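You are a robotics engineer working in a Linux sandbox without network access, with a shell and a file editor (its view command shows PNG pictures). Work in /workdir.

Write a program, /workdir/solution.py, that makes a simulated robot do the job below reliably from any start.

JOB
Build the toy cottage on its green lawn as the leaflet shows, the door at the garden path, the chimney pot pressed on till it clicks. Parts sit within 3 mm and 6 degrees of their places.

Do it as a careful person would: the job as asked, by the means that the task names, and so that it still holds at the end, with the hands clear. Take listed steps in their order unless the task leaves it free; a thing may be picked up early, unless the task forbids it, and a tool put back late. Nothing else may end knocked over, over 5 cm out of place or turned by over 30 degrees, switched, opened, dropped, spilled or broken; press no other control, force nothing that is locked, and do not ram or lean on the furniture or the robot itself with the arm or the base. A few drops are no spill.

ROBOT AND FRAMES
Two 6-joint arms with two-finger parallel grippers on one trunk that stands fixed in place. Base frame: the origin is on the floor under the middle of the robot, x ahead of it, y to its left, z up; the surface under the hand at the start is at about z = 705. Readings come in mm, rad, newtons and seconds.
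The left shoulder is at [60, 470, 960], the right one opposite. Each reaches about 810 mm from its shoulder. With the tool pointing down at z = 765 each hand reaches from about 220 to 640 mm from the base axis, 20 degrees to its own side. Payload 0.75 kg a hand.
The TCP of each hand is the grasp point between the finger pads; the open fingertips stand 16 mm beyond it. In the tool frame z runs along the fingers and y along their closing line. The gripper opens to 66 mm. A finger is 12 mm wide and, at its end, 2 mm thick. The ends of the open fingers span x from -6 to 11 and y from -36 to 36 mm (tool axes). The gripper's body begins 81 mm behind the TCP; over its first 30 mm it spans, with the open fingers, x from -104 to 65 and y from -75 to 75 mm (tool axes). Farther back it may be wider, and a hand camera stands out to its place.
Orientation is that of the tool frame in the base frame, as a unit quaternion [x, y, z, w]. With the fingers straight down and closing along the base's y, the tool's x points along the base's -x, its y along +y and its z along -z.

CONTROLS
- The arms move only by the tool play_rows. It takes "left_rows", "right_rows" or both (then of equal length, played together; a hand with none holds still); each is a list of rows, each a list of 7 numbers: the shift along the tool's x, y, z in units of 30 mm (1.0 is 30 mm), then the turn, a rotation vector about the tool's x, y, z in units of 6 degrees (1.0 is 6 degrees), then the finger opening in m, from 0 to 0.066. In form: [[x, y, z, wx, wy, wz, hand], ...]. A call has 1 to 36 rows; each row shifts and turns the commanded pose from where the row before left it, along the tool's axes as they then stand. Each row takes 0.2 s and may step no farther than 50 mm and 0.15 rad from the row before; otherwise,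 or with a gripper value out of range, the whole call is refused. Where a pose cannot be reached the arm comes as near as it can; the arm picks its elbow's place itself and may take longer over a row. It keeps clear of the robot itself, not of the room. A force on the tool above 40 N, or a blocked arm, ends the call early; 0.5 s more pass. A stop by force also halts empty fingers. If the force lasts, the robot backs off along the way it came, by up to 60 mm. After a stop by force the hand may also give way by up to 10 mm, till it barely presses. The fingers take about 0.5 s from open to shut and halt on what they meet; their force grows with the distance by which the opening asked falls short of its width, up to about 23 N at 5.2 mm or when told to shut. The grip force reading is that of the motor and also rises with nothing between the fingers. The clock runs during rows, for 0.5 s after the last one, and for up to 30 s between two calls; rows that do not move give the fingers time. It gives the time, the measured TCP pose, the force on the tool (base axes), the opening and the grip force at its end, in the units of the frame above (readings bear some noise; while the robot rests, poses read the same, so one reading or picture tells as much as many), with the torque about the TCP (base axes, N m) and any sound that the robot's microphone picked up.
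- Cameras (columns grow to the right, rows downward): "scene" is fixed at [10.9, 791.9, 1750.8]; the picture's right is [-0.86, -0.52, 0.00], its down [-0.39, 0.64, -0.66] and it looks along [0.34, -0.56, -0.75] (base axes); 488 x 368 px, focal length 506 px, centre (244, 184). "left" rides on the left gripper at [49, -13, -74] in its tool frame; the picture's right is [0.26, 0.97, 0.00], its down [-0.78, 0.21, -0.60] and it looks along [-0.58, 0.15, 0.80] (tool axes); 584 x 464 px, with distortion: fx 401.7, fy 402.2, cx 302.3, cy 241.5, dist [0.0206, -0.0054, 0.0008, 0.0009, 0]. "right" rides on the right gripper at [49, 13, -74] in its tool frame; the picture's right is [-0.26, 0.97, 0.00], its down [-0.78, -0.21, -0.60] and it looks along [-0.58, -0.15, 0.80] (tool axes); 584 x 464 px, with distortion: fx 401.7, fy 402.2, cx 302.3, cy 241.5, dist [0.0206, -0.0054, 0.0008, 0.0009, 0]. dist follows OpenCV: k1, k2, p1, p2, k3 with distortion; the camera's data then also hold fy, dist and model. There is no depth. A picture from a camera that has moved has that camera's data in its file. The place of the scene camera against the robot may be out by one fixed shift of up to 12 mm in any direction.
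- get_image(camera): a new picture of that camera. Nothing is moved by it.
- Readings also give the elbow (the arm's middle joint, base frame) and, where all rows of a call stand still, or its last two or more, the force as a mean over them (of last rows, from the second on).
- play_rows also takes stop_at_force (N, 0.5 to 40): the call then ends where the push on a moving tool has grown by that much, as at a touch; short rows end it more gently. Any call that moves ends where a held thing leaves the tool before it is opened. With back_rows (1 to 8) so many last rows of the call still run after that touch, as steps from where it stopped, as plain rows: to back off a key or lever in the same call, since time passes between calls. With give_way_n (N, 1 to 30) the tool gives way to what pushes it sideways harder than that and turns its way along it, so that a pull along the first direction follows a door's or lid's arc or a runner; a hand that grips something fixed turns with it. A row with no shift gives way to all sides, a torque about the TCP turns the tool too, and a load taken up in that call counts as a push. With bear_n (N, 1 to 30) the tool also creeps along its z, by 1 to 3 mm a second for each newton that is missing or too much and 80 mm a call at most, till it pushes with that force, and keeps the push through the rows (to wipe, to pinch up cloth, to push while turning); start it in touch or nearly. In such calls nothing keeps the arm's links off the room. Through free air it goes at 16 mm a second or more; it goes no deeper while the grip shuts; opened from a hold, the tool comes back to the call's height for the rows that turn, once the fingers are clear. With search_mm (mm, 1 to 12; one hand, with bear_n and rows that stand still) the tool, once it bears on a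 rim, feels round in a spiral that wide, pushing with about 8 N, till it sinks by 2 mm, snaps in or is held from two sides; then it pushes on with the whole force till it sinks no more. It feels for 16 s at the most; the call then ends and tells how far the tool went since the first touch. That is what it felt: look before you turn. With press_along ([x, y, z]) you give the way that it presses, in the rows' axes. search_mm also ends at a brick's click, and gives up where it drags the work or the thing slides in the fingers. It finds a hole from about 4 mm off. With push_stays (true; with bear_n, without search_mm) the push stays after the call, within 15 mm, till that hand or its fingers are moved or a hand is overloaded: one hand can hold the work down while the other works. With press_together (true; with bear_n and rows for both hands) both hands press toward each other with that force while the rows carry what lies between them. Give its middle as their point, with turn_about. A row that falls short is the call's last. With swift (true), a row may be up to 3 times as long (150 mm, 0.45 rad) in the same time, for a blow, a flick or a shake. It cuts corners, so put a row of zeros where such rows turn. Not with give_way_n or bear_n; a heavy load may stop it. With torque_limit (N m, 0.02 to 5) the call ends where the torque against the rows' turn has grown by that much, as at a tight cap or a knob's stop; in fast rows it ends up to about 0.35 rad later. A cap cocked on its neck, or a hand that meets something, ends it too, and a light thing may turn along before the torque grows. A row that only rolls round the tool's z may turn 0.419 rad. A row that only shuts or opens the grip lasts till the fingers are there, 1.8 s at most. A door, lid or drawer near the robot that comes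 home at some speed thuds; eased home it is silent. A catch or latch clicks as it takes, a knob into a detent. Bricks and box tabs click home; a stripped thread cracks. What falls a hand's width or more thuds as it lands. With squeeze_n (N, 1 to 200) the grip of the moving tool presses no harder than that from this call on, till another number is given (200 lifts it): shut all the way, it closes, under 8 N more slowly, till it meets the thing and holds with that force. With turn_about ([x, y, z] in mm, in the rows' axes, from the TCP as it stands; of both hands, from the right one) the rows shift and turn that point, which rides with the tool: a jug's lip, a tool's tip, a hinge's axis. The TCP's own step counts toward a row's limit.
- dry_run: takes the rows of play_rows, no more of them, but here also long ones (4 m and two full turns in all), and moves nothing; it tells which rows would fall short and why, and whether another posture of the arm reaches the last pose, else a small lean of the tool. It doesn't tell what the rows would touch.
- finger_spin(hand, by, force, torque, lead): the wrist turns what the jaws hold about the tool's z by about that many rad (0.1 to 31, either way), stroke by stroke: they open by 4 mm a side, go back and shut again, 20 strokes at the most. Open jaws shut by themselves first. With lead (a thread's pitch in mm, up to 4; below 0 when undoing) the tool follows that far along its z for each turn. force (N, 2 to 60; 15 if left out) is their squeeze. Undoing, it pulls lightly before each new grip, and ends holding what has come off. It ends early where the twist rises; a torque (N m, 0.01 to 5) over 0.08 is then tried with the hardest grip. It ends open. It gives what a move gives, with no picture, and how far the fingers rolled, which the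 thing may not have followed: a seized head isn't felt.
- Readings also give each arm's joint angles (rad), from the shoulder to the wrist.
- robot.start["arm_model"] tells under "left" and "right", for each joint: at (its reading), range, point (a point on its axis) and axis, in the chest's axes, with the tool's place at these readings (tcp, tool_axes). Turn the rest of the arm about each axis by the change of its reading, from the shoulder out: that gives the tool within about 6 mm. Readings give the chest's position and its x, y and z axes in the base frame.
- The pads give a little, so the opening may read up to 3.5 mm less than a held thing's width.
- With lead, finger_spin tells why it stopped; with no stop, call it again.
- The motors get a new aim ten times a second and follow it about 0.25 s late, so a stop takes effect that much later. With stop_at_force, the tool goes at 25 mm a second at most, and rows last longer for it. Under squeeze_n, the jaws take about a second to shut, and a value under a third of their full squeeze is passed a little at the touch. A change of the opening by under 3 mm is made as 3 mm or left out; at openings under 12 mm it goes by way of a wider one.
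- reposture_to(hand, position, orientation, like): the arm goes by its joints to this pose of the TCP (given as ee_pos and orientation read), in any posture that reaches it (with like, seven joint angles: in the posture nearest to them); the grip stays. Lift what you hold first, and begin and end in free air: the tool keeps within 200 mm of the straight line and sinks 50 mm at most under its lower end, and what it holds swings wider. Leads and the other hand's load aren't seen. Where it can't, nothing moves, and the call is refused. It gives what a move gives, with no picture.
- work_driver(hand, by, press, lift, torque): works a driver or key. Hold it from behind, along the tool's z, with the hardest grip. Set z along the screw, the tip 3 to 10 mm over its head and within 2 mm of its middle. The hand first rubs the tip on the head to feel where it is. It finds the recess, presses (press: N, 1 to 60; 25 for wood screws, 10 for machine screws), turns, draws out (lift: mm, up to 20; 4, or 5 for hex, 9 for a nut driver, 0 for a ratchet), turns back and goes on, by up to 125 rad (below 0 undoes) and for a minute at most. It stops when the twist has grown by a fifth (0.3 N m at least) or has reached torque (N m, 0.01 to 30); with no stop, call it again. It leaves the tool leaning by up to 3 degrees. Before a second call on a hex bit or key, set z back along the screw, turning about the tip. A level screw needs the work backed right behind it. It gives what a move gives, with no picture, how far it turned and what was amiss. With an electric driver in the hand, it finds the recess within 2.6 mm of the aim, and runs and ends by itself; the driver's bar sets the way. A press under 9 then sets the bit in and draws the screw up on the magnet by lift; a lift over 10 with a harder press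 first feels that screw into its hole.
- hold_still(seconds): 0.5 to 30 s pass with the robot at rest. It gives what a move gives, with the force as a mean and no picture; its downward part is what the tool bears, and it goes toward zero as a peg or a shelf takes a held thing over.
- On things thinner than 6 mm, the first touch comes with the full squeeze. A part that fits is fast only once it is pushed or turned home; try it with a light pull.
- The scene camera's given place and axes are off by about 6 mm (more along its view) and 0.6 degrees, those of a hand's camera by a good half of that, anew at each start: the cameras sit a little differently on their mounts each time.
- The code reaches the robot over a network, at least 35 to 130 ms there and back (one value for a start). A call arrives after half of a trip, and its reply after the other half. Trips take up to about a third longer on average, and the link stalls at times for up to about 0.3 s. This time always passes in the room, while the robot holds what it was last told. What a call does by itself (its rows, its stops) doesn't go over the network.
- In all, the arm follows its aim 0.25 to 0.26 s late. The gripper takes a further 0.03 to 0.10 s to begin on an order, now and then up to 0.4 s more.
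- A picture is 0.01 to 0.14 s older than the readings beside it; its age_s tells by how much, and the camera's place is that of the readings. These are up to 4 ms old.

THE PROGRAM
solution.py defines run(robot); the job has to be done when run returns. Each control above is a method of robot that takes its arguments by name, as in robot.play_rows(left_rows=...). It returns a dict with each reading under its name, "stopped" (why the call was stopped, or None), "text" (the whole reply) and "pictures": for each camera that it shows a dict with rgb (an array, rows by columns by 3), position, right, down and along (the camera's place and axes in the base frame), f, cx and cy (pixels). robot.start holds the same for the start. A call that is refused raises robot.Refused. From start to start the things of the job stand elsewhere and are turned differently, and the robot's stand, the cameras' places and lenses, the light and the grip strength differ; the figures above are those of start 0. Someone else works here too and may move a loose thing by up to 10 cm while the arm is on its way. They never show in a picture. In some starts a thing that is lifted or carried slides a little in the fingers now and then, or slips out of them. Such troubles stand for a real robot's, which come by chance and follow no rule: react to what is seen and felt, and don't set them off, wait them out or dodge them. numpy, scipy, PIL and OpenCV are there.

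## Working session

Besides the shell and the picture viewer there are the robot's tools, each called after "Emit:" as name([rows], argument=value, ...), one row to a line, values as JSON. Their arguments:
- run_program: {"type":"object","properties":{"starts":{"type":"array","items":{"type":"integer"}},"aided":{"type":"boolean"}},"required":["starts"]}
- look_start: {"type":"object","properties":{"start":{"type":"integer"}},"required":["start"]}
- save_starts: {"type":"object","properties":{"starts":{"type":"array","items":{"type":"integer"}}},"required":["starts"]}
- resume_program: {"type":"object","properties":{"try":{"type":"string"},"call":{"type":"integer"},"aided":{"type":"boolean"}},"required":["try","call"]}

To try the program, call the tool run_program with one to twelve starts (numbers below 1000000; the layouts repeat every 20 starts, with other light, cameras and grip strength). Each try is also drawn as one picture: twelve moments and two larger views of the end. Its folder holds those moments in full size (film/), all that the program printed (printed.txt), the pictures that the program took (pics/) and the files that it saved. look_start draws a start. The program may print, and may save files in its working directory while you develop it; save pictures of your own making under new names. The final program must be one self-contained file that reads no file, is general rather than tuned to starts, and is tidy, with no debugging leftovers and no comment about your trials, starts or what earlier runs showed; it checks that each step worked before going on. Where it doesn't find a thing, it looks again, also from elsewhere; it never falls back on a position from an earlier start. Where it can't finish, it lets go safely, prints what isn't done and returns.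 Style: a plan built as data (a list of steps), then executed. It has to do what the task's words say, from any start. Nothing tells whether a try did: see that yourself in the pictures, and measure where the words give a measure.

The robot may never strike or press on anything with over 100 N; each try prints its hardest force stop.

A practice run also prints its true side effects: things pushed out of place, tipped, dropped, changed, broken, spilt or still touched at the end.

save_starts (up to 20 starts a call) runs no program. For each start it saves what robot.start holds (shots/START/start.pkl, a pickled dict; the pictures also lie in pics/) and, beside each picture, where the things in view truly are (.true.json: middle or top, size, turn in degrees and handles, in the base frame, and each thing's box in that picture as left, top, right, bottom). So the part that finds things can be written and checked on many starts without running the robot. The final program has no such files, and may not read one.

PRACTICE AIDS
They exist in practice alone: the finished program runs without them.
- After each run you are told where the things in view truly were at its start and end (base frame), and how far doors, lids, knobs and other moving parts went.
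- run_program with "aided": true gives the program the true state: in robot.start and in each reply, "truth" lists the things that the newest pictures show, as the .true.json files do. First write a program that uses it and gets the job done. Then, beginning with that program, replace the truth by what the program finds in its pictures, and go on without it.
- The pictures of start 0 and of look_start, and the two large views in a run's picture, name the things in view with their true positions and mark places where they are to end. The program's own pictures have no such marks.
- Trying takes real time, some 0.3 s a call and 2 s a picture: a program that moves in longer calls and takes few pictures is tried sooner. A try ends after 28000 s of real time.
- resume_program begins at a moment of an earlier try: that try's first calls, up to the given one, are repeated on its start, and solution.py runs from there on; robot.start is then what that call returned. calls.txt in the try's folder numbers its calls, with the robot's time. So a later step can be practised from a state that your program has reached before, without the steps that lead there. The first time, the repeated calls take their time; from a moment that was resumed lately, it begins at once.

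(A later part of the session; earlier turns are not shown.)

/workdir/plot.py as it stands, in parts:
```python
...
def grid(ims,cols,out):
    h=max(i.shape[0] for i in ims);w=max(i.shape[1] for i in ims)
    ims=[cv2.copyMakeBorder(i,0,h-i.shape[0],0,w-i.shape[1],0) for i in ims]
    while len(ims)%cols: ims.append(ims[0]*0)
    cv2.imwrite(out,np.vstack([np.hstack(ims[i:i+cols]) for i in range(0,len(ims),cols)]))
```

View /workdir/runs/048_start6004/film.png

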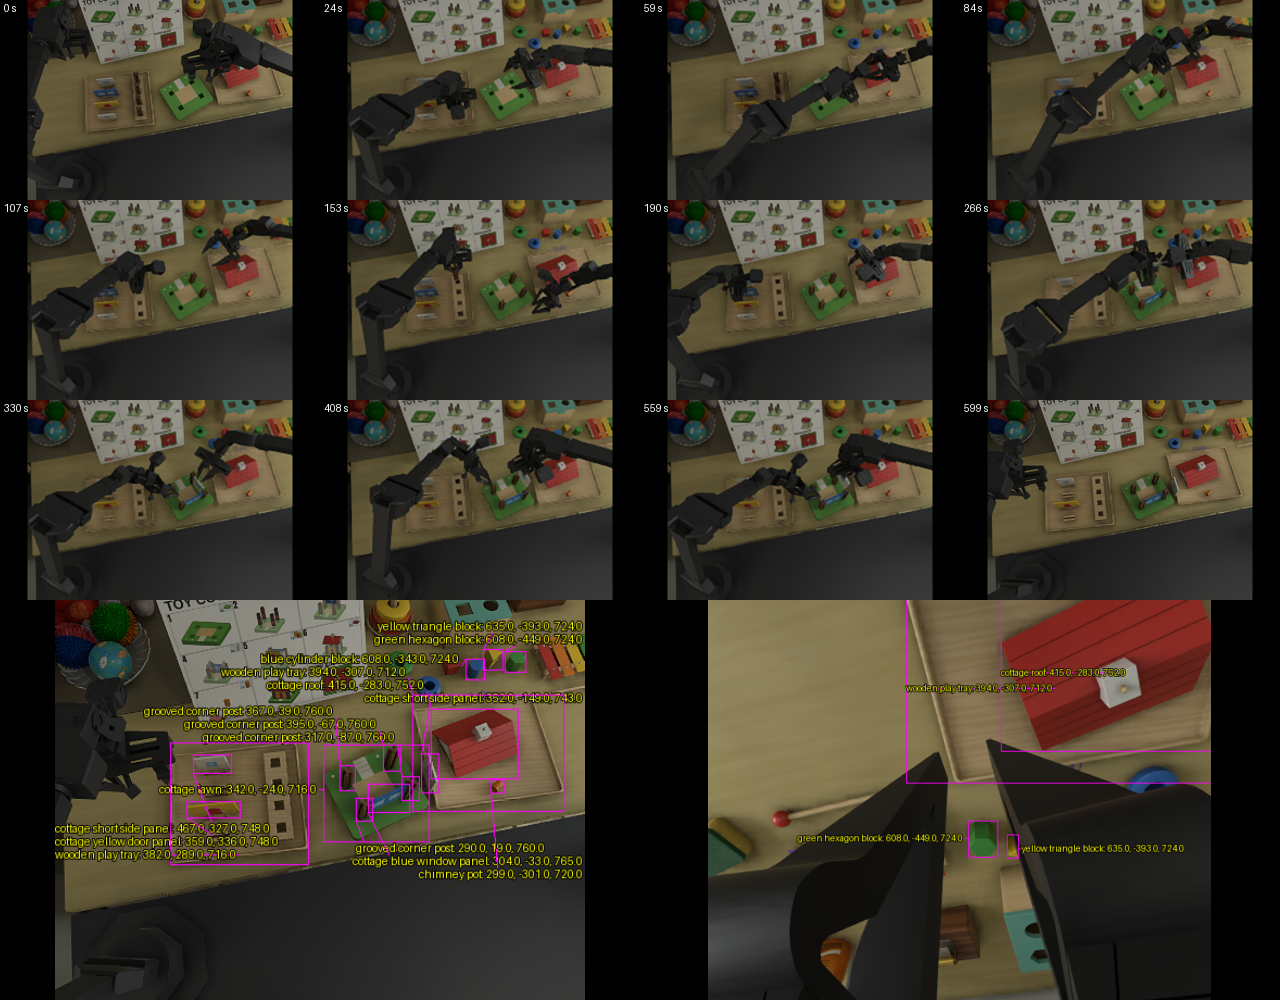

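View /workdir/runs/048_start6008/film.png

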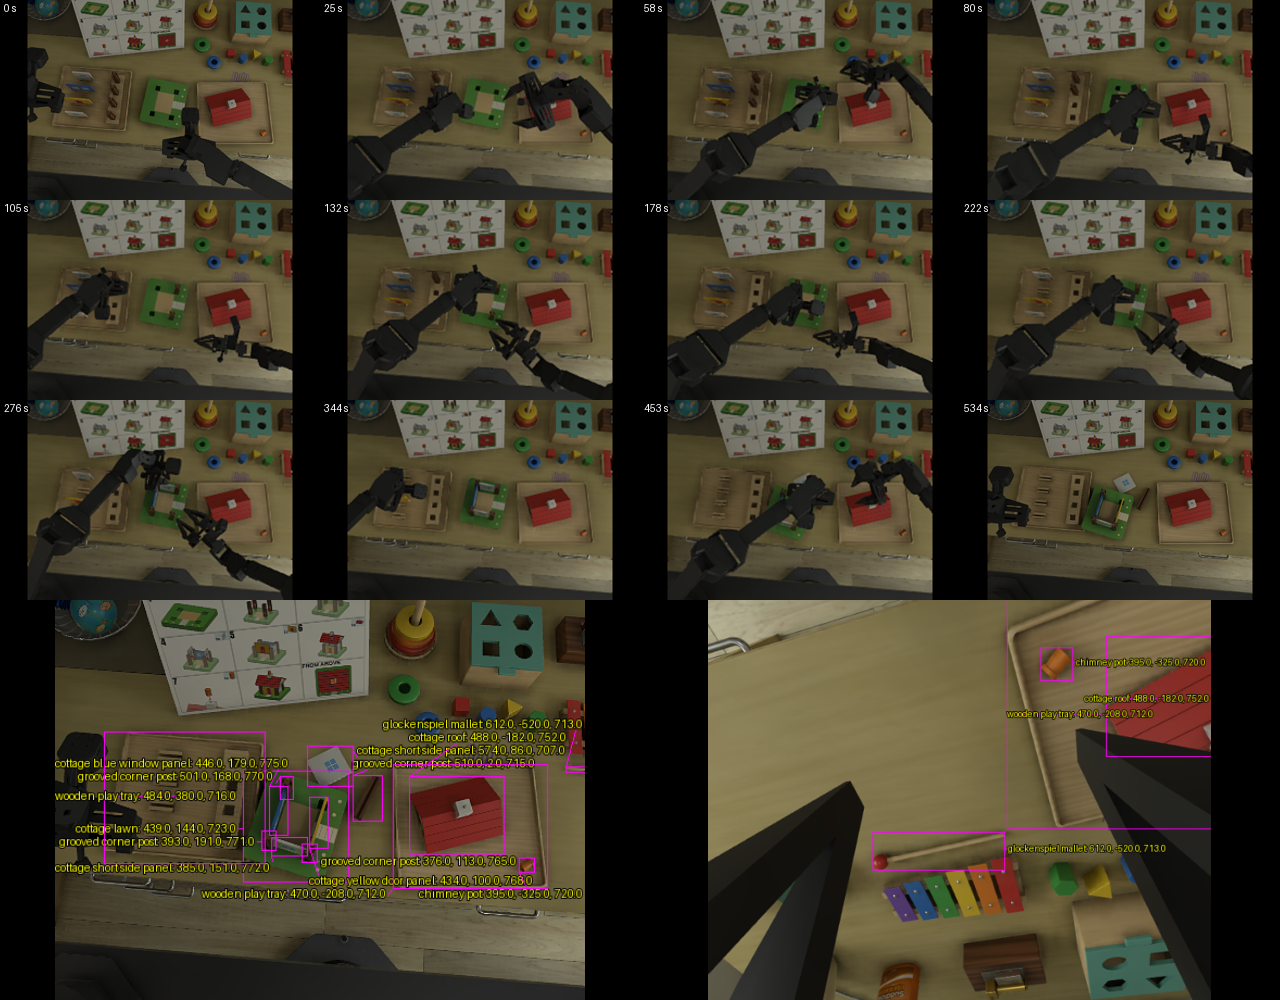

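View /workdir/runs/048_start6009/film.png

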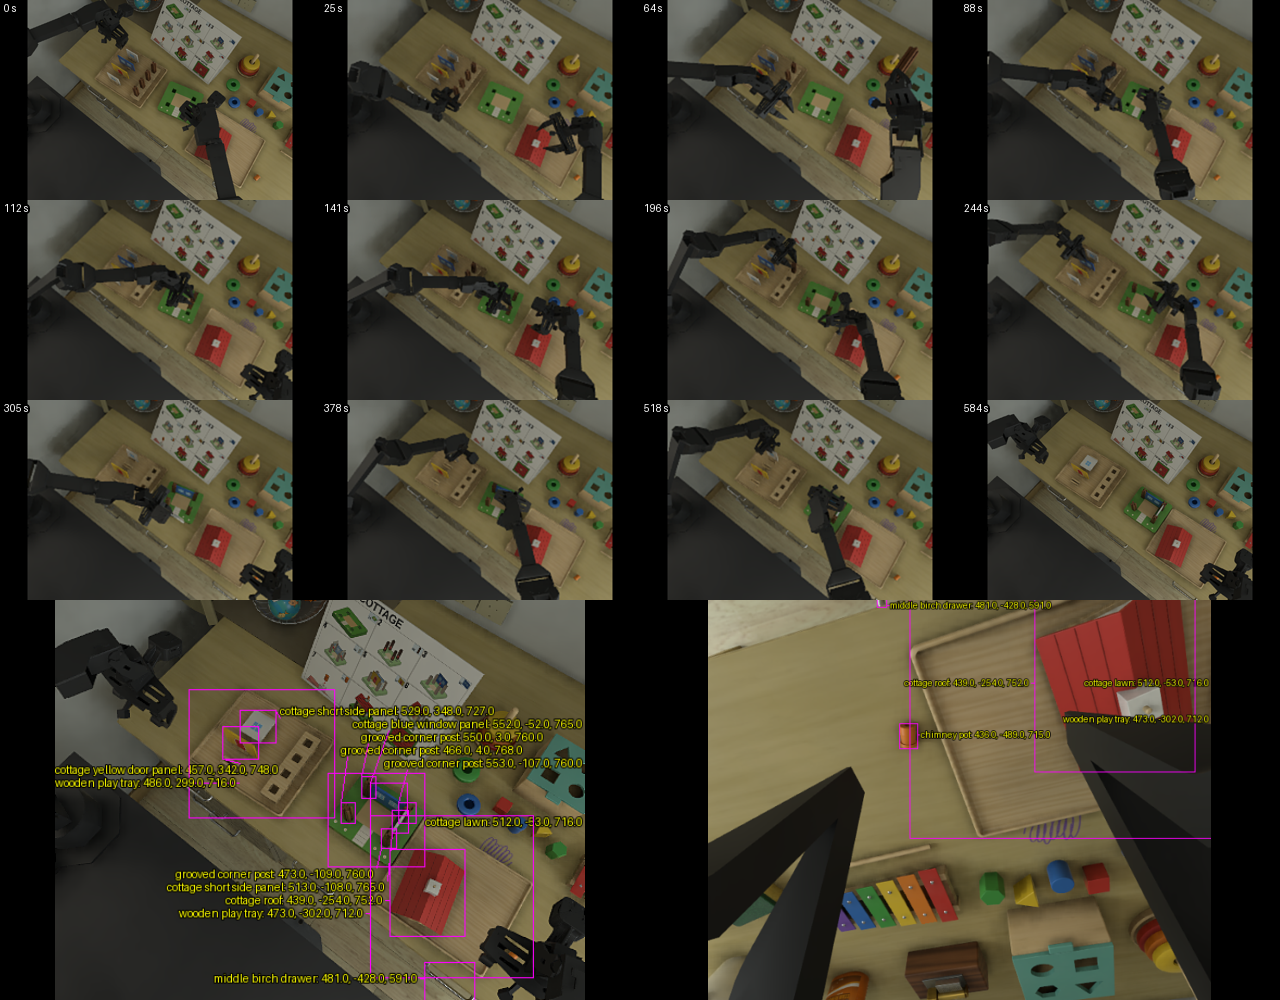

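```bash
cd /workdir && cat replay.py rw.py dm.py; ls runs/048_start6004 runs/048_start6004/pics | head -20; head -c 1500 runs/048_start6004/calls.txt; nproc
```

```text
"""Replays a recorded try through the program that made it (open loop), to look at its state."""
import pickle,glob,json,sys,os,numpy as np
from PIL import Image
class Stop(BaseException): pass
class Replay:
    class Refused(Exception): pass
    def __init__(s,run):
        s.d=os.path.abspath(sorted(glob.glob('/workdir/runs/%s*'%run))[0]); n=int(s.d.split('start')[-1])
        s.start=pickle.load(open(f'/workdir/shots/{n}/start.pkl','rb')); s.R=pickle.load(open(s.d+'/raw.pkl','rb')); s.i=0
        s.pics=sorted(p for p in glob.glob(s.d+'/pics/*.json') if '/000_' not in p and 'true' not in p); s.p=0
    def get_image(s,camera):
        r=s.R[s.i]; assert r[0]=='shoot' and r[1]==camera,(s.i,r[0]); s.i+=1
        f=s.pics[s.p]; s.p+=1; d=json.load(open(f)); d['rgb']=np.array(Image.open(f[:-4]+'png').convert('RGB')); return {'pictures':{camera:d}}
    def __getattr__(s,c):
        def f(**k):
            r=s.R[s.i]
            if c=='reposture_to' and (r[0]!=c or np.abs(np.subtract(k['position'],r[1]['position'])).max()>3): raise s.Refused('no')
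            assert r[0]==c,(s.i,r[0],c); s.i+=1; return dict(r[2],text='')
        return f
def load(run):
    rb=Replay(run); os.makedirs('/tmp/rp',exist_ok=True); os.chdir('/tmp/rp'); G={}; exec(compile(open(rb.d+'/solution.py').read(),'solution','exec'),G); G['TR']['quiet']=1; return rb,G
import sys,pickle,glob,numpy as np
d=sorted(glob.glob('runs/%s*'%sys.argv[1]))[0]; R=pickle.load(open(d+'/raw.pkl','rb')); a,b=int(sys.argv[2]),int(sys.argv[3])
for i,r in enumerate(R,1):
    if a<=i<=b:
        if r[0]=='shoot': print(i,'shoot',r[1]); continue
        c,k,rep,_=r; s=k.get('hand') or ('left' if 'left_rows' in k else 'right'); rows=k.get(s+'_rows')
        print(i,c[:9],s,len(rows) if rows else '',round(rows[-1][6]*1000) if rows else '',k.get('squeeze_n',''),'t',rep['clock'],rep[s+'_ee_pos'],'F',rep[s+'_ft_force'],'open',rep[s+'_opening'],rep[s+'_gripper_force'],rep.get('heard') or '',rep['stopped'] or '')
import sys,glob,cv2
from plot import grid
d=sorted(glob.glob('runs/%s*'%sys.argv[1]))[0]; 
def idx(a):
    if '-' in a: x,y=a.split('-'); return range(int(x),int(y)+1)
    return [int(a)]
ims=[cv2.imread('%s/d%03d.jpg'%(d,i)) for a in sys.argv[3:] for i in idx(a)]; ims=[i for i in ims if i is not None]
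grid(ims,int(sys.argv[2]),'v/m1.png')
runs/048_start6004:
calls.txt
film
film.png
pics
printed.txt
solution.py

runs/048_start6004/pics:
000_left.json
000_left.png
000_right.json
000_right.png
000_scene.json
000_scene.png
002_left.json
002_left.png
004_left.json
004_left.png
007_right.json
1 1.5 s reposture_to
2 1.6 s get_image
3 3.2 s reposture_to
4 3.3 s get_image
5 6.0 s reposture_to
6 6.0 s get_image
7 7.4 s reposture_to
8 7.5 s get_image
9 10.0 s reposture_to
10 10.1 s get_image
11 12.4 s reposture_to
12 12.4 s get_image
13 14.8 s play_rows
14 17.9 s reposture_to
15 18.0 s get_image
16 19.7 s play_rows
17 19.8 s get_image
18 21.4 s play_rows
19 22.4 s play_rows
20 23.6 s play_rows
21 25.0 s play_rows
22 27.4 s play_rows
23 27.5 s get_image
24 29.5 s reposture_to
25 30.6 s reposture_to
26 33.1 s reposture_to
27 36.8 s reposture_to
28 37.8 s reposture_to
29 39.0 s play_rows
30 39.1 s get_image
31 39.2 s get_image
32 42.3 s play_rows
33 42.4 s get_image
34 42.5 s get_image
35 43.8 s play_rows
36 44.7 s play_rows
37 45.9 s play_rows
38 47.1 s play_rows
39 48.3 s play_rows
40 48.4 s get_image
41 48.5 s get_image
42 49.8 s play_rows
43 50.9 s play_rows
44 52.3 s play_rows
45 53.3 s play_rows
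46 54.3 s play_rows
47 55.3 s play_rows
48 55.4 s get_image
49 55.5 s get_image
50 57.2 s play_rows
51 57.3 s get_image
52 57.5 s get_image
53 59.2 s play_rows
54 61.4 s play_rows
55 61.4 s get_image
56 61.6 s get_image
57 62.6 s reposture_to
58 65.3 s reposture_to
59 66.5 s play_rows
60 66.6 s get_image
61 68.4 s play_rows
62 68.5 s get_image
63 70.2 s play_rows
64 71.5 s play_rows
65 73.9 s play_rows
66 74.0 s get_image
67 75.0 s reposture_to
68 76.1 s reposture_to
69 78.5 s reposture_to
70 80.3 s reposture_to
71 81.7 s reposture_to
72 82.7 s reposture_to
73 83.9 s play_ro2
```

```bash
cd /workdir && cat plot.py; cat > pm.py <<'E'
import sys,glob,cv2,os,numpy as np
from plot import grid
d=sorted(glob.glob('runs/%s*'%sys.argv[1]))[0]; a,b=int(sys.argv[2]),int(sys.argv[3]); cols=int(sys.argv[4]) if len(sys.argv)>4 else 4
T={int(l.split()[0]):l.split()[1] for l in open(d+'/calls.txt')}
ims=[]
for f in sorted(glob.glob(d+'/pics/*.png')):
    n=int(os.path.basename(f)[:3])
    if a<=n<=b and n>0:
        im=(255*(cv2.imread(f)/255.)**0.65).astype(np.uint8); cv2.putText(im,os.path.basename(f)[:-4]+' '+T.get(n,''),(3,24),0,.9,(0,255,255),2); ims.append(im)
if cols>3: ims=[cv2.resize(i,None,fx=3/cols*1.1,fy=3/cols*1.1,interpolation=cv2.INTER_AREA) for i in ims]
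print(len(ims)); grid(ims,cols,'v/m1.png')
E
awk '{printf "%s:%s%s ", $1, substr($4,1,1), ($1%10==0?"("$2")":"")}' runs/048_start6004/calls.txt | cut -c1200-3500; python3 pm.py 048_start6004 235 330 6
```

```text
import cv2,numpy as np
COL=[(200,0,0),(0,0,220),(0,150,0),(0,150,220),(180,0,180),(120,120,0),(0,0,0)]
def panel(series,title='',w=480,h=320,line=True):
    im=np.full((h,w,3),255,np.uint8)
    X=np.concatenate([np.asarray(s[0],float) for s in series]);Y=np.concatenate([np.asarray(s[1],float) for s in series])
    x0,x1,y0,y1=np.nanmin(X),np.nanmax(X)+1e-9,np.nanmin(Y),np.nanmax(Y)+1e-9
    f=lambda x,y:(int(45+(x-x0)/(x1-x0)*(w-55)),int(h-20-(y-y0)/(y1-y0)*(h-40)))
    for t in np.linspace(0,1,5):
        y=y0+t*(y1-y0);cv2.line(im,f(x0,y),f(x1,y),(225,)*3);cv2.putText(im,'%.3g'%y,(0,f(x0,y)[1]),0,.35,(0,0,0))
        x=x0+t*(x1-x0);cv2.line(im,f(x,y0),f(x,y1),(225,)*3);cv2.putText(im,'%.3g'%x,(f(x,y0)[0]-15,h-5),0,.35,(0,0,0))
    if y0<0<y1: cv2.line(im,f(x0,0),f(x1,0),(150,)*3)
    for k,(x,y) in enumerate(series):
        P=[f(a,b) for a,b in zip(x,y) if np.isfinite(b)]
        for p in P: cv2.circle(im,p,2,COL[k%7],-1)
        if line:
            for p,q in zip(P,P[1:]): cv2.line(im,p,q,COL[k%7],1,cv2.LINE_AA)
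    cv2.putText(im,title,(50,13),0,.45,(0,0,0));return im
def grid(ims,cols,out):
    h=max(i.shape[0] for i in ims);w=max(i.shape[1] for i in ims)
    ims=[cv2.copyMakeBorder(i,0,h-i.shape[0],0,w-i.shape[1],0) for i in ims]
    while len(ims)%cols: ims.append(ims[0]*0)
    cv2.imwrite(out,np.vstack([np.hstack(ims[i:i+cols]) for i in range(0,len(ims),cols)]))
98:p 199:g 200:g(208.7) 201:p 202:p 203:p 204:p 205:p 206:p 207:p 208:p 209:p 210:p(219.2) 211:g 212:g 213:p 214:p 215:p 216:p 217:p 218:p 219:g 220:g(229.5) 221:r 222:r 223:p 224:g 225:p 226:g 227:p 228:p 229:p 230:p(241.3) 231:p 232:g 233:r 234:r 235:r 236:r 237:r 238:g 239:p 240:r(255.8) 241:r 242:r 243:g 244:p 245:g 246:p 247:p 248:p 249:p 250:p(269.5) 251:p 252:g 253:r 254:r 255:r 256:p 257:g 258:g 259:p 260:g(282.1) 261:g 262:p 263:p 264:g 265:g 266:p 267:p 268:p 269:p 270:p(289.9) 271:p 272:p 273:p 274:p 275:p 276:p 277:g 278:g 279:p 280:p(299.6) 281:p 282:p 283:p 284:p 285:p 286:p 287:p 288:p 289:p 290:p(312.1) 291:p 292:p 293:p 294:p 295:p 296:p 297:p 298:p 299:p 300:p(322.8) 301:p 302:p 303:g 304:g 305:r 306:r 307:p 308:g 309:r 310:g(334.4) 311:r 312:r 313:g 314:g 315:p 316:r 317:r 318:r 319:g 320:p(355.5) 321:p 322:g 323:p 324:p 325:p 326:p 327:p 328:p 329:p 330:g(368.9) 331:r 332:r 333:p 334:g 335:g 336:p 337:g 338:g 339:p 340:p(378.1) 341:p 342:p 343:p 344:g 345:g 346:p 347:p 348:p 349:p 350:p(388.0) 351:p 352:p 353:p 354:p 355:p 356:p 357:p 358:p 359:p 360:p(399.0) 361:p 362:p 363:p 364:g 365:g 366:p 367:p 368:r 369:r 370:r(409.0) 371:p 372:g 373:g 374:p 375:g 376:g 377:p 378:p 379:p 380:p(417.2) 381:p 382:g 383:g 384:p 385:p 386:p 387:p 388:p 389:p 390:p(427.2) 391:p 392:p 393:p 394:p 395:p 396:p 397:p 398:p 399:p 400:p(437.6) 401:p 402:p 403:g 404:g 405:p 406:p 407:r 408:r 409:r 410:r(448.8) 411:r 412:r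 413:r 414:p 415:g 416:g 417:p 418:g 419:g 420:p(456.9) 421:p 422:g 423:g 424:p 425:p 426:p 427:p 428:p 429:p 430:p(465.8) 431:p 432:p 433:p 434:p 435:p 436:p 437:p 438:g 439:g 440:p(474.4) 441:p 442:p 443:r 444:r 445:p 446:g 447:p 448:p 449:p 450:p(487.0) 451:p 452:p 453:p 454:p 455:r 456:p 457:g 458:r 459:g 460:r(502.4) 461:r 462:g 463:p 464:r 465:r 466:g 467:p 468:p 469:g 470:p(515.4) 471:p 472:p 473:p 474:p 475:p 476:g 477:r 478:r 479:r 480:p(527.7) 481:g 482:g 483:p 484:g 485:g 486:p 487:p 488:g 489:g 490:p(533.7) 491:p 492:p 493:p 494:p 495:p 496:p 497:p 498:p 499:p 500:p(544.3) 501:p 502:p 503:g 504:g 505:p 506:p 507:r 508:r 509:r 510:p(554.2) 511:g 512:g 513:p 514:g 515:g 516:p 517:p 518:p 519:p 520:g(561.1) 521:g 522:p 523:p 524:p 525:p 526:p 527:p 528:p 529:p 530:p(571.1) 531:p 532:p 533:g 534:g 535:p 536:p 537:r 538:r 539:p 540:g(582.0)
19
```

View /workdir/v/m1.png

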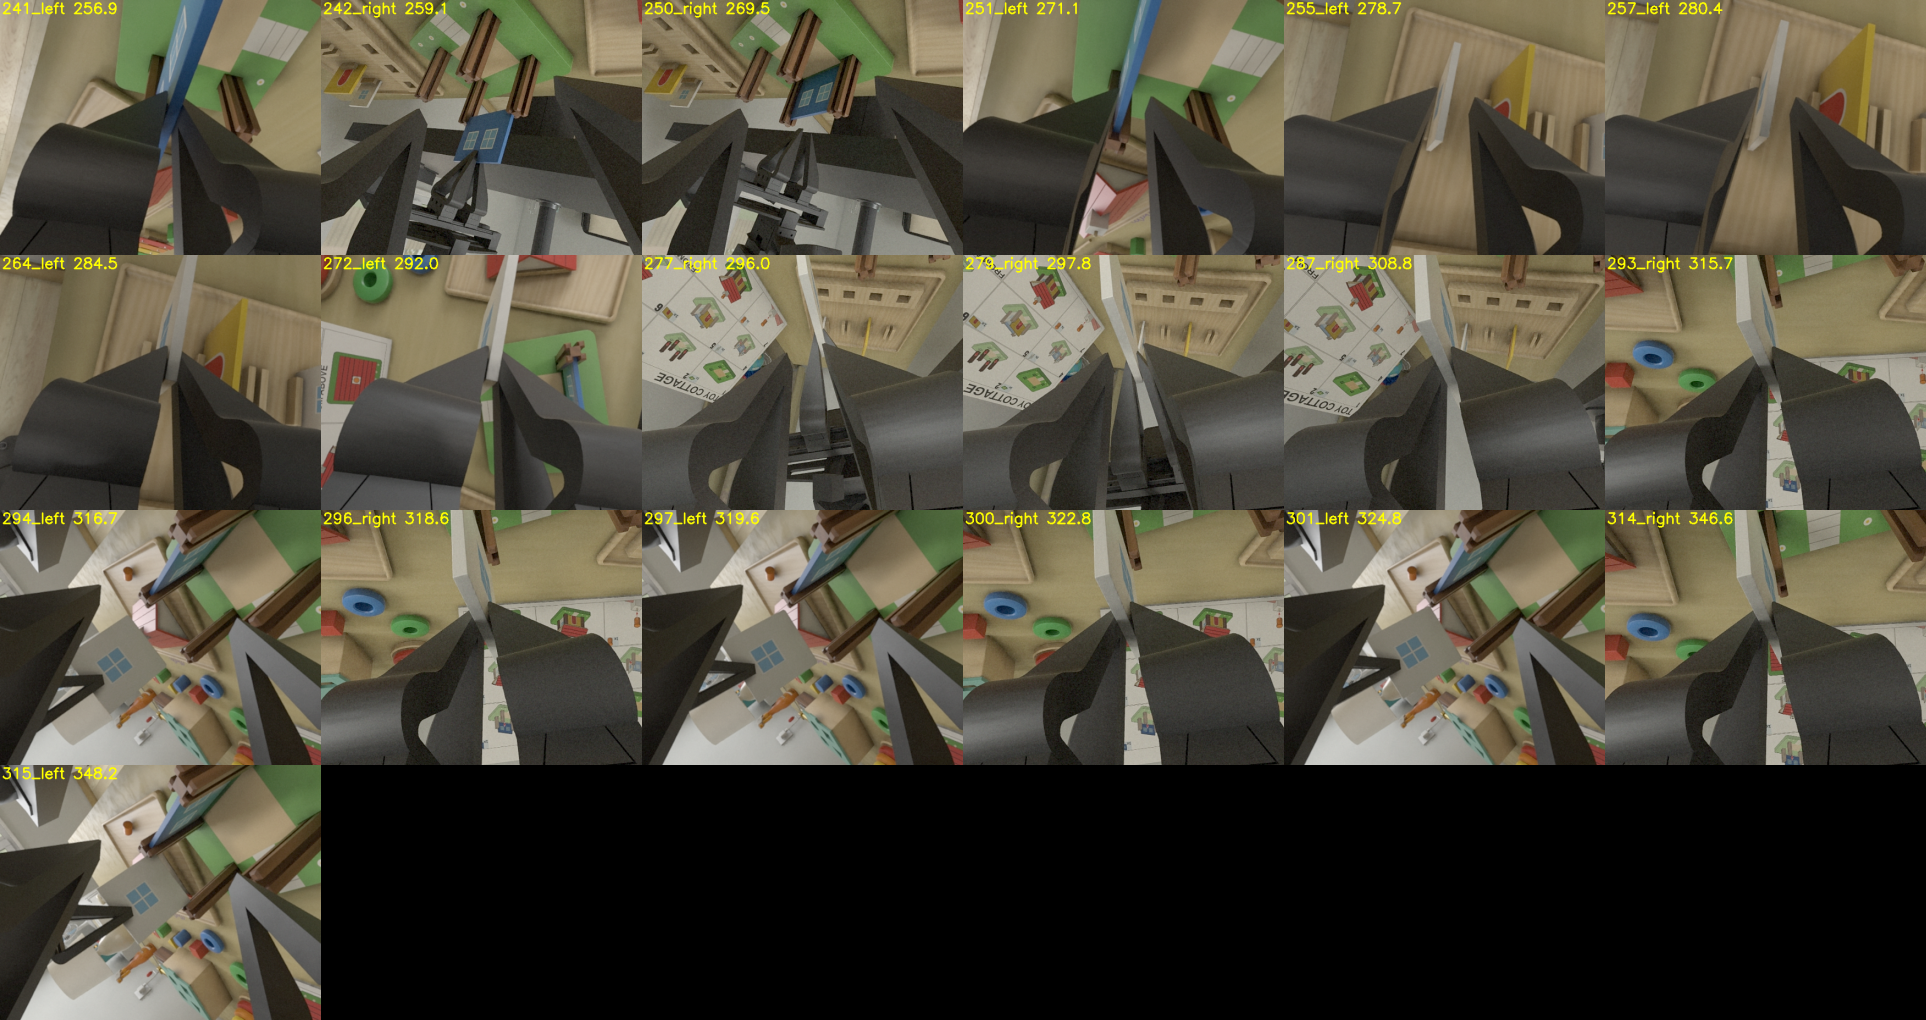

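```bash
cd /workdir && python3 pm.py 048_start6004 300 440 6
```

```text
27
```

View /workdir/v/m1.png

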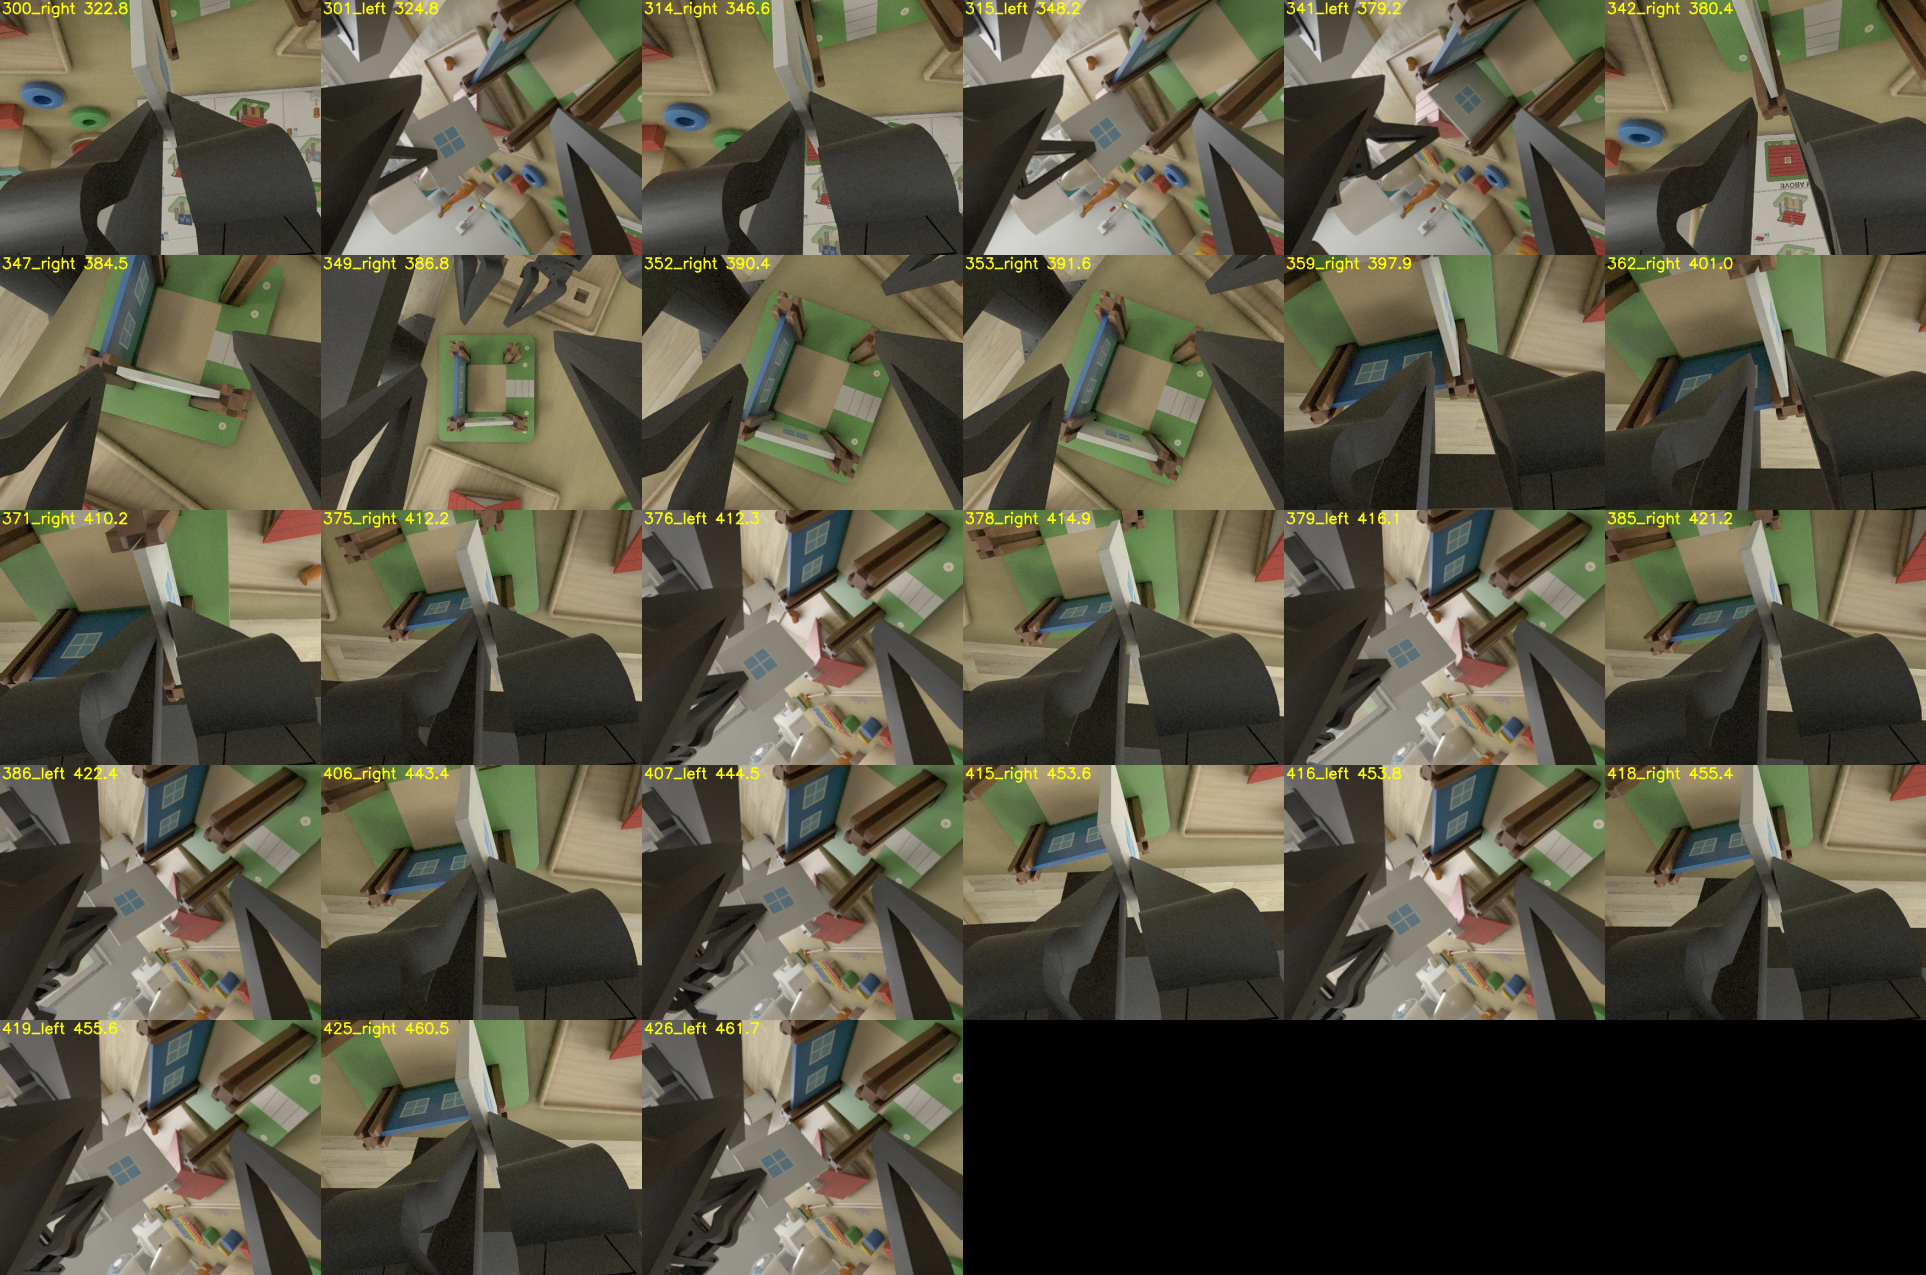

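```bash
cd /workdir && cat > pz.py <<'E'
import sys,glob,cv2,os,numpy as np
from plot import grid
d=sorted(glob.glob('runs/%s*'%sys.argv[1]))[0]; cols=int(sys.argv[2]); ims=[]
for a in sys.argv[3:]:
    p=a.split(':'); f=glob.glob(d+'/pics/%03d_*.png'%int(p[0]))[0]
    im=(255*(cv2.imread(f)/255.)**0.65).astype(np.uint8)
    if len(p)>1:
        x,y,s=map(int,p[1:]); im=cv2.resize(cv2.getRectSubPix(im,(584//s,464//s),(x,y)),(584,464),interpolation=cv2.INTER_CUBIC)
    cv2.putText(im,os.path.basename(f)[:-4],(3,20),0,.6,(0,255,255),2); ims.append(im)
grid(ims,cols,'v/m1.png')
E
python3 pz.py 048_start6004 3 301:290:220:2 315:290:220:2 341:320:180:2 314:300:110:2 342:290:110:2 347:300:220:1 352:290:320:2 359:290:120:2 362:290:120:2
```

```text
(no output)
```

View /workdir/v/m1.png

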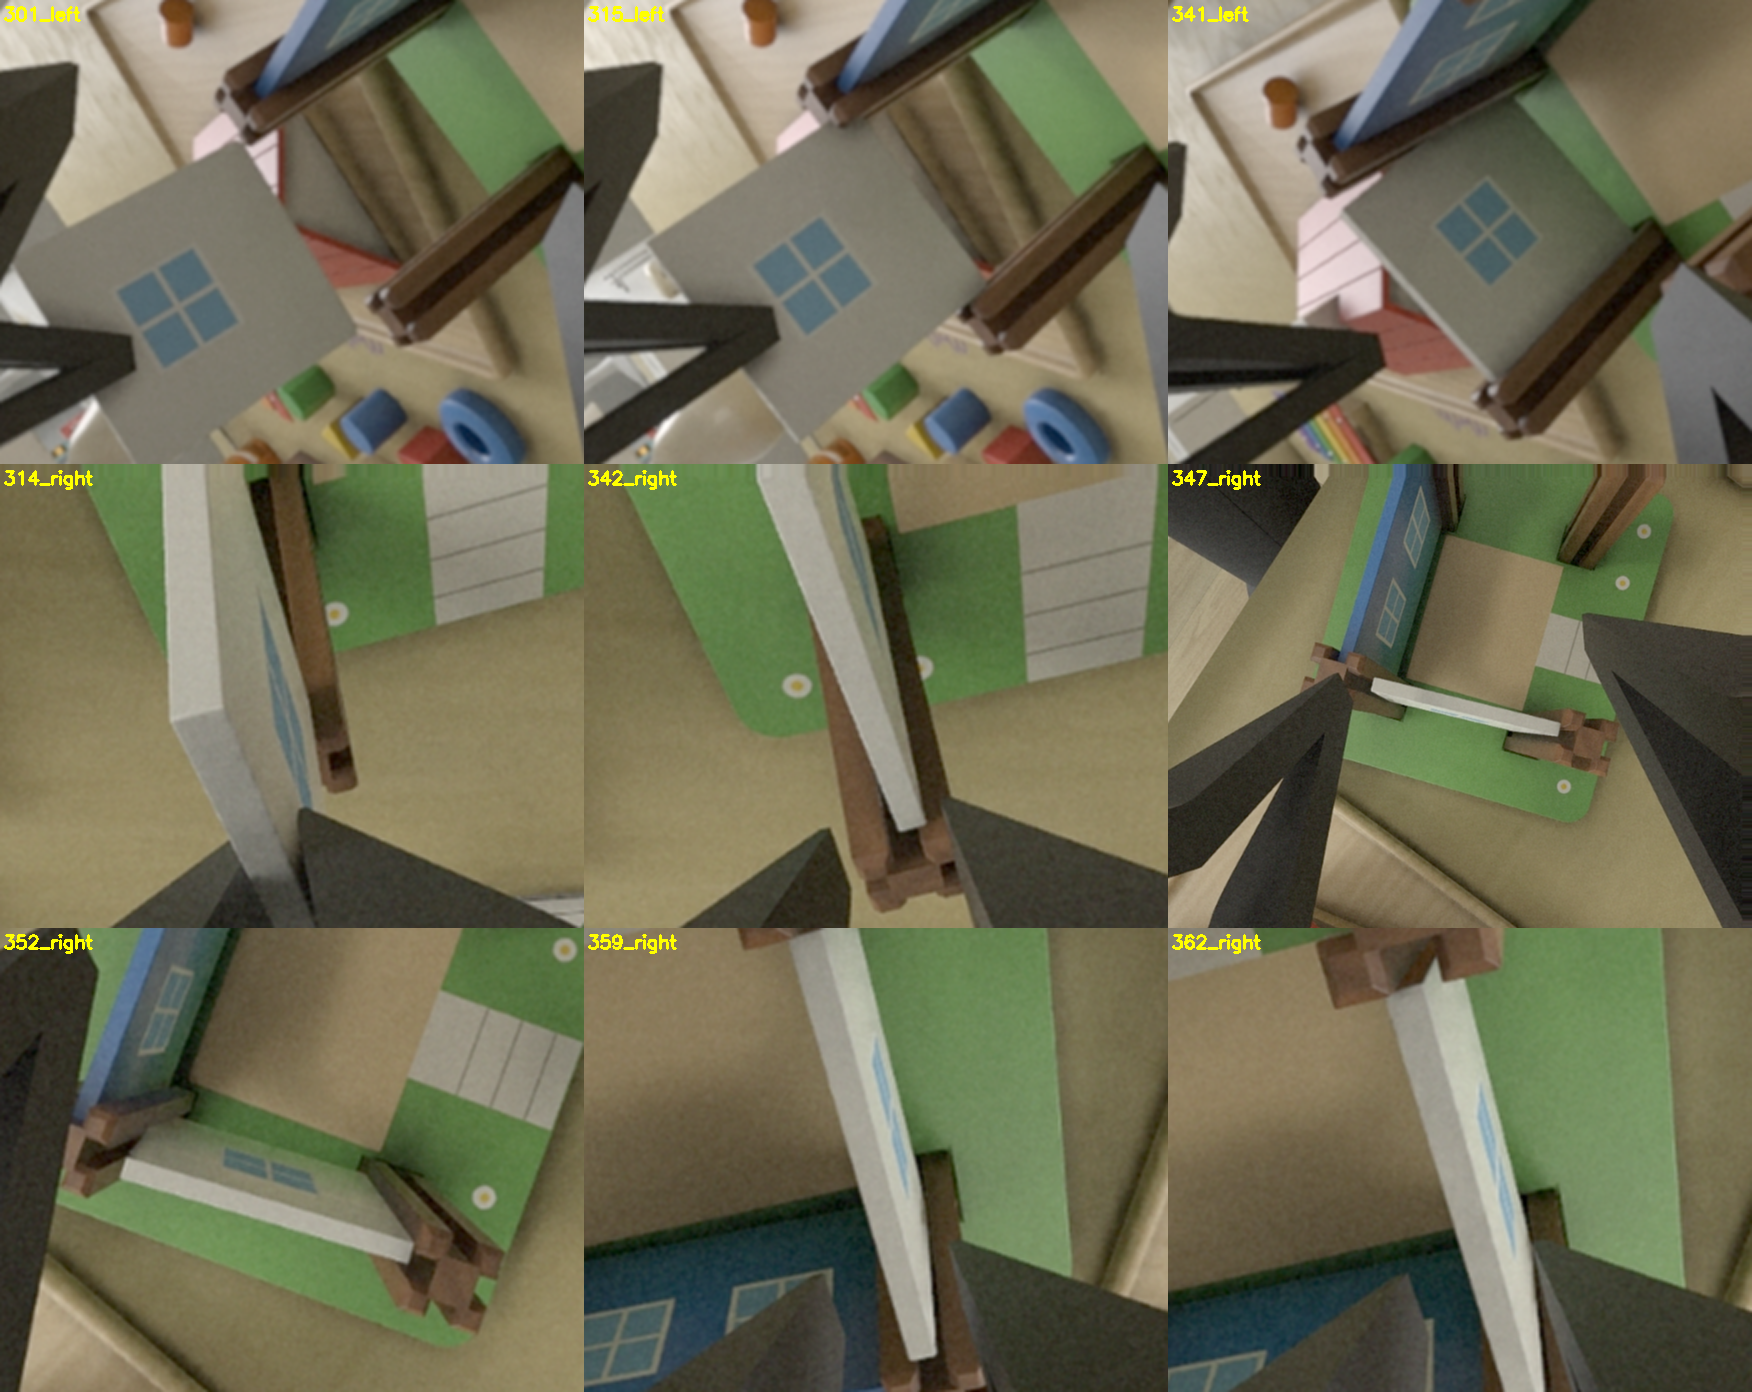

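```bash
cd /workdir && python3 pm.py 048_start6008 355 480 6
```

```text
22
```

View /workdir/v/m1.png

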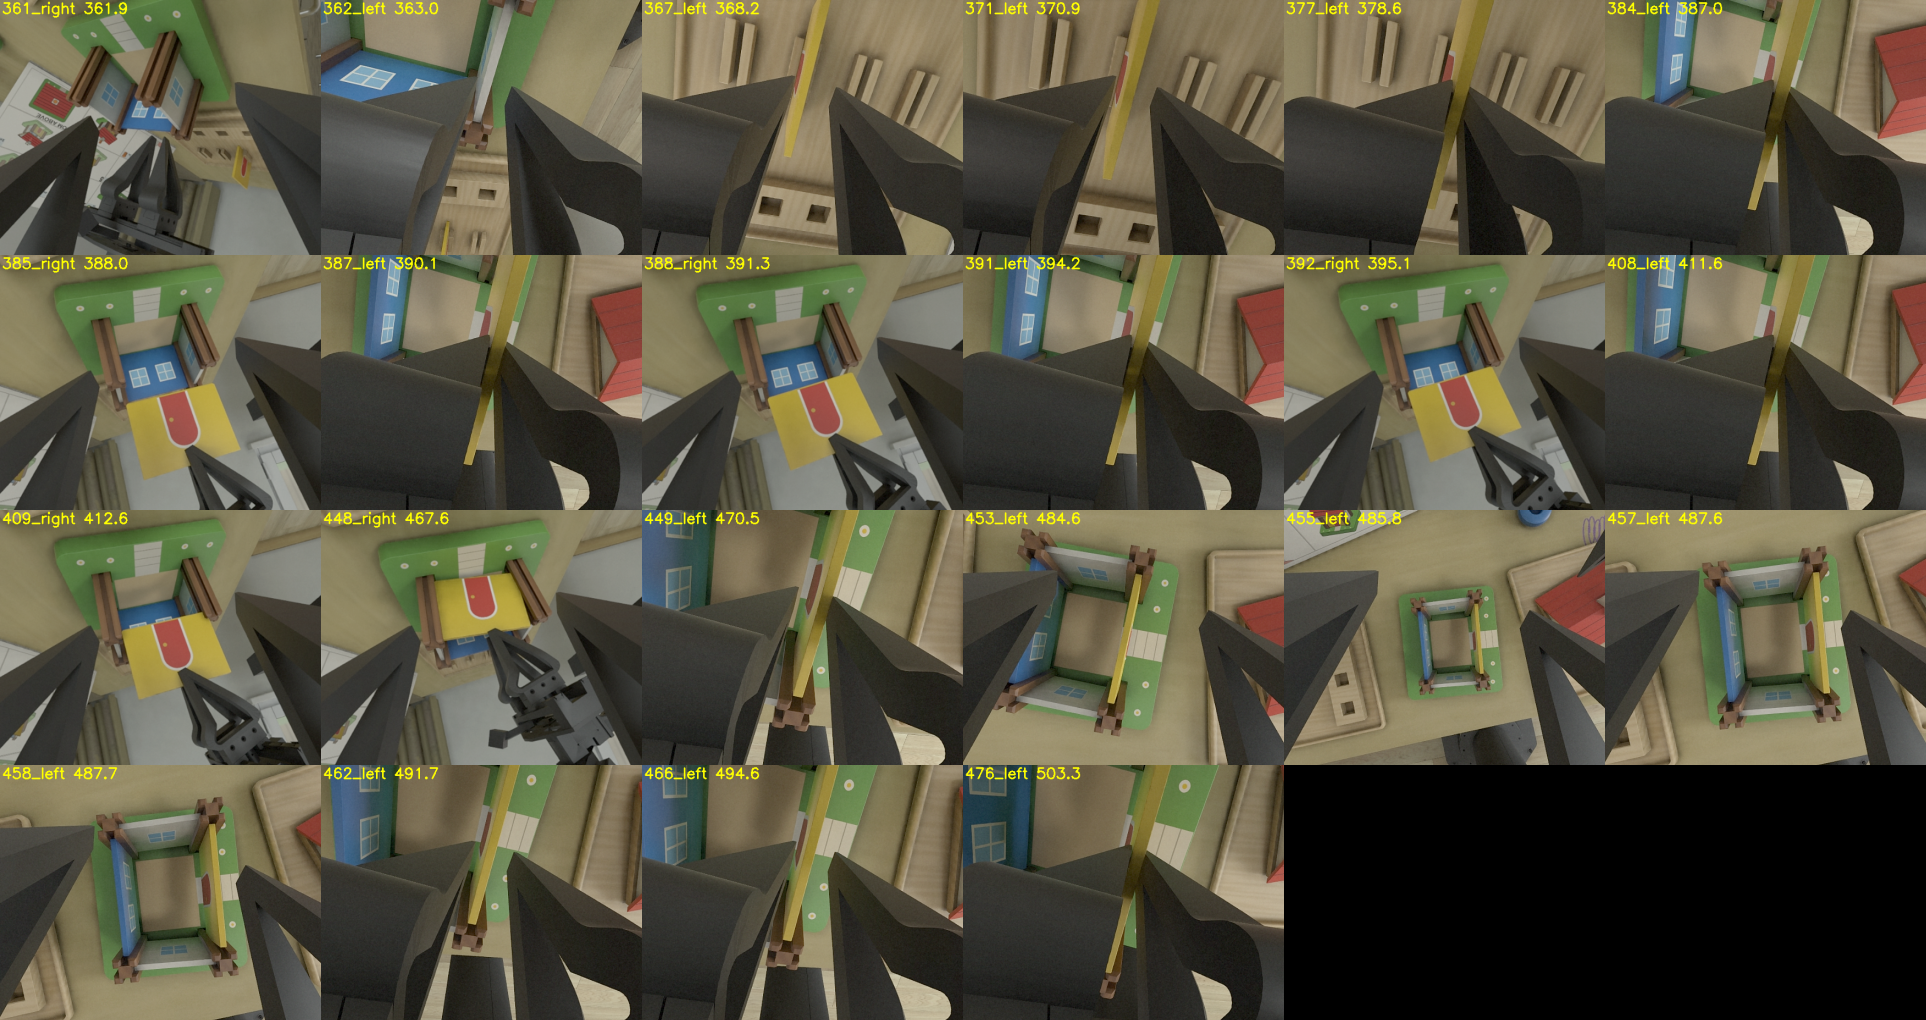

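```bash
cd /workdir && python3 pz.py 048_start6008 3 388:330:240:2 392:330:240:2 409:310:240:2 448:310:180:2 449:290:250:1 453:290:230:1 457:290:230:1 466:290:230:1 476:290:230:1; cp v/m1.png v/m2.png;  python3 pm.py 048_start6009 340 540 7
```

```text
26
```

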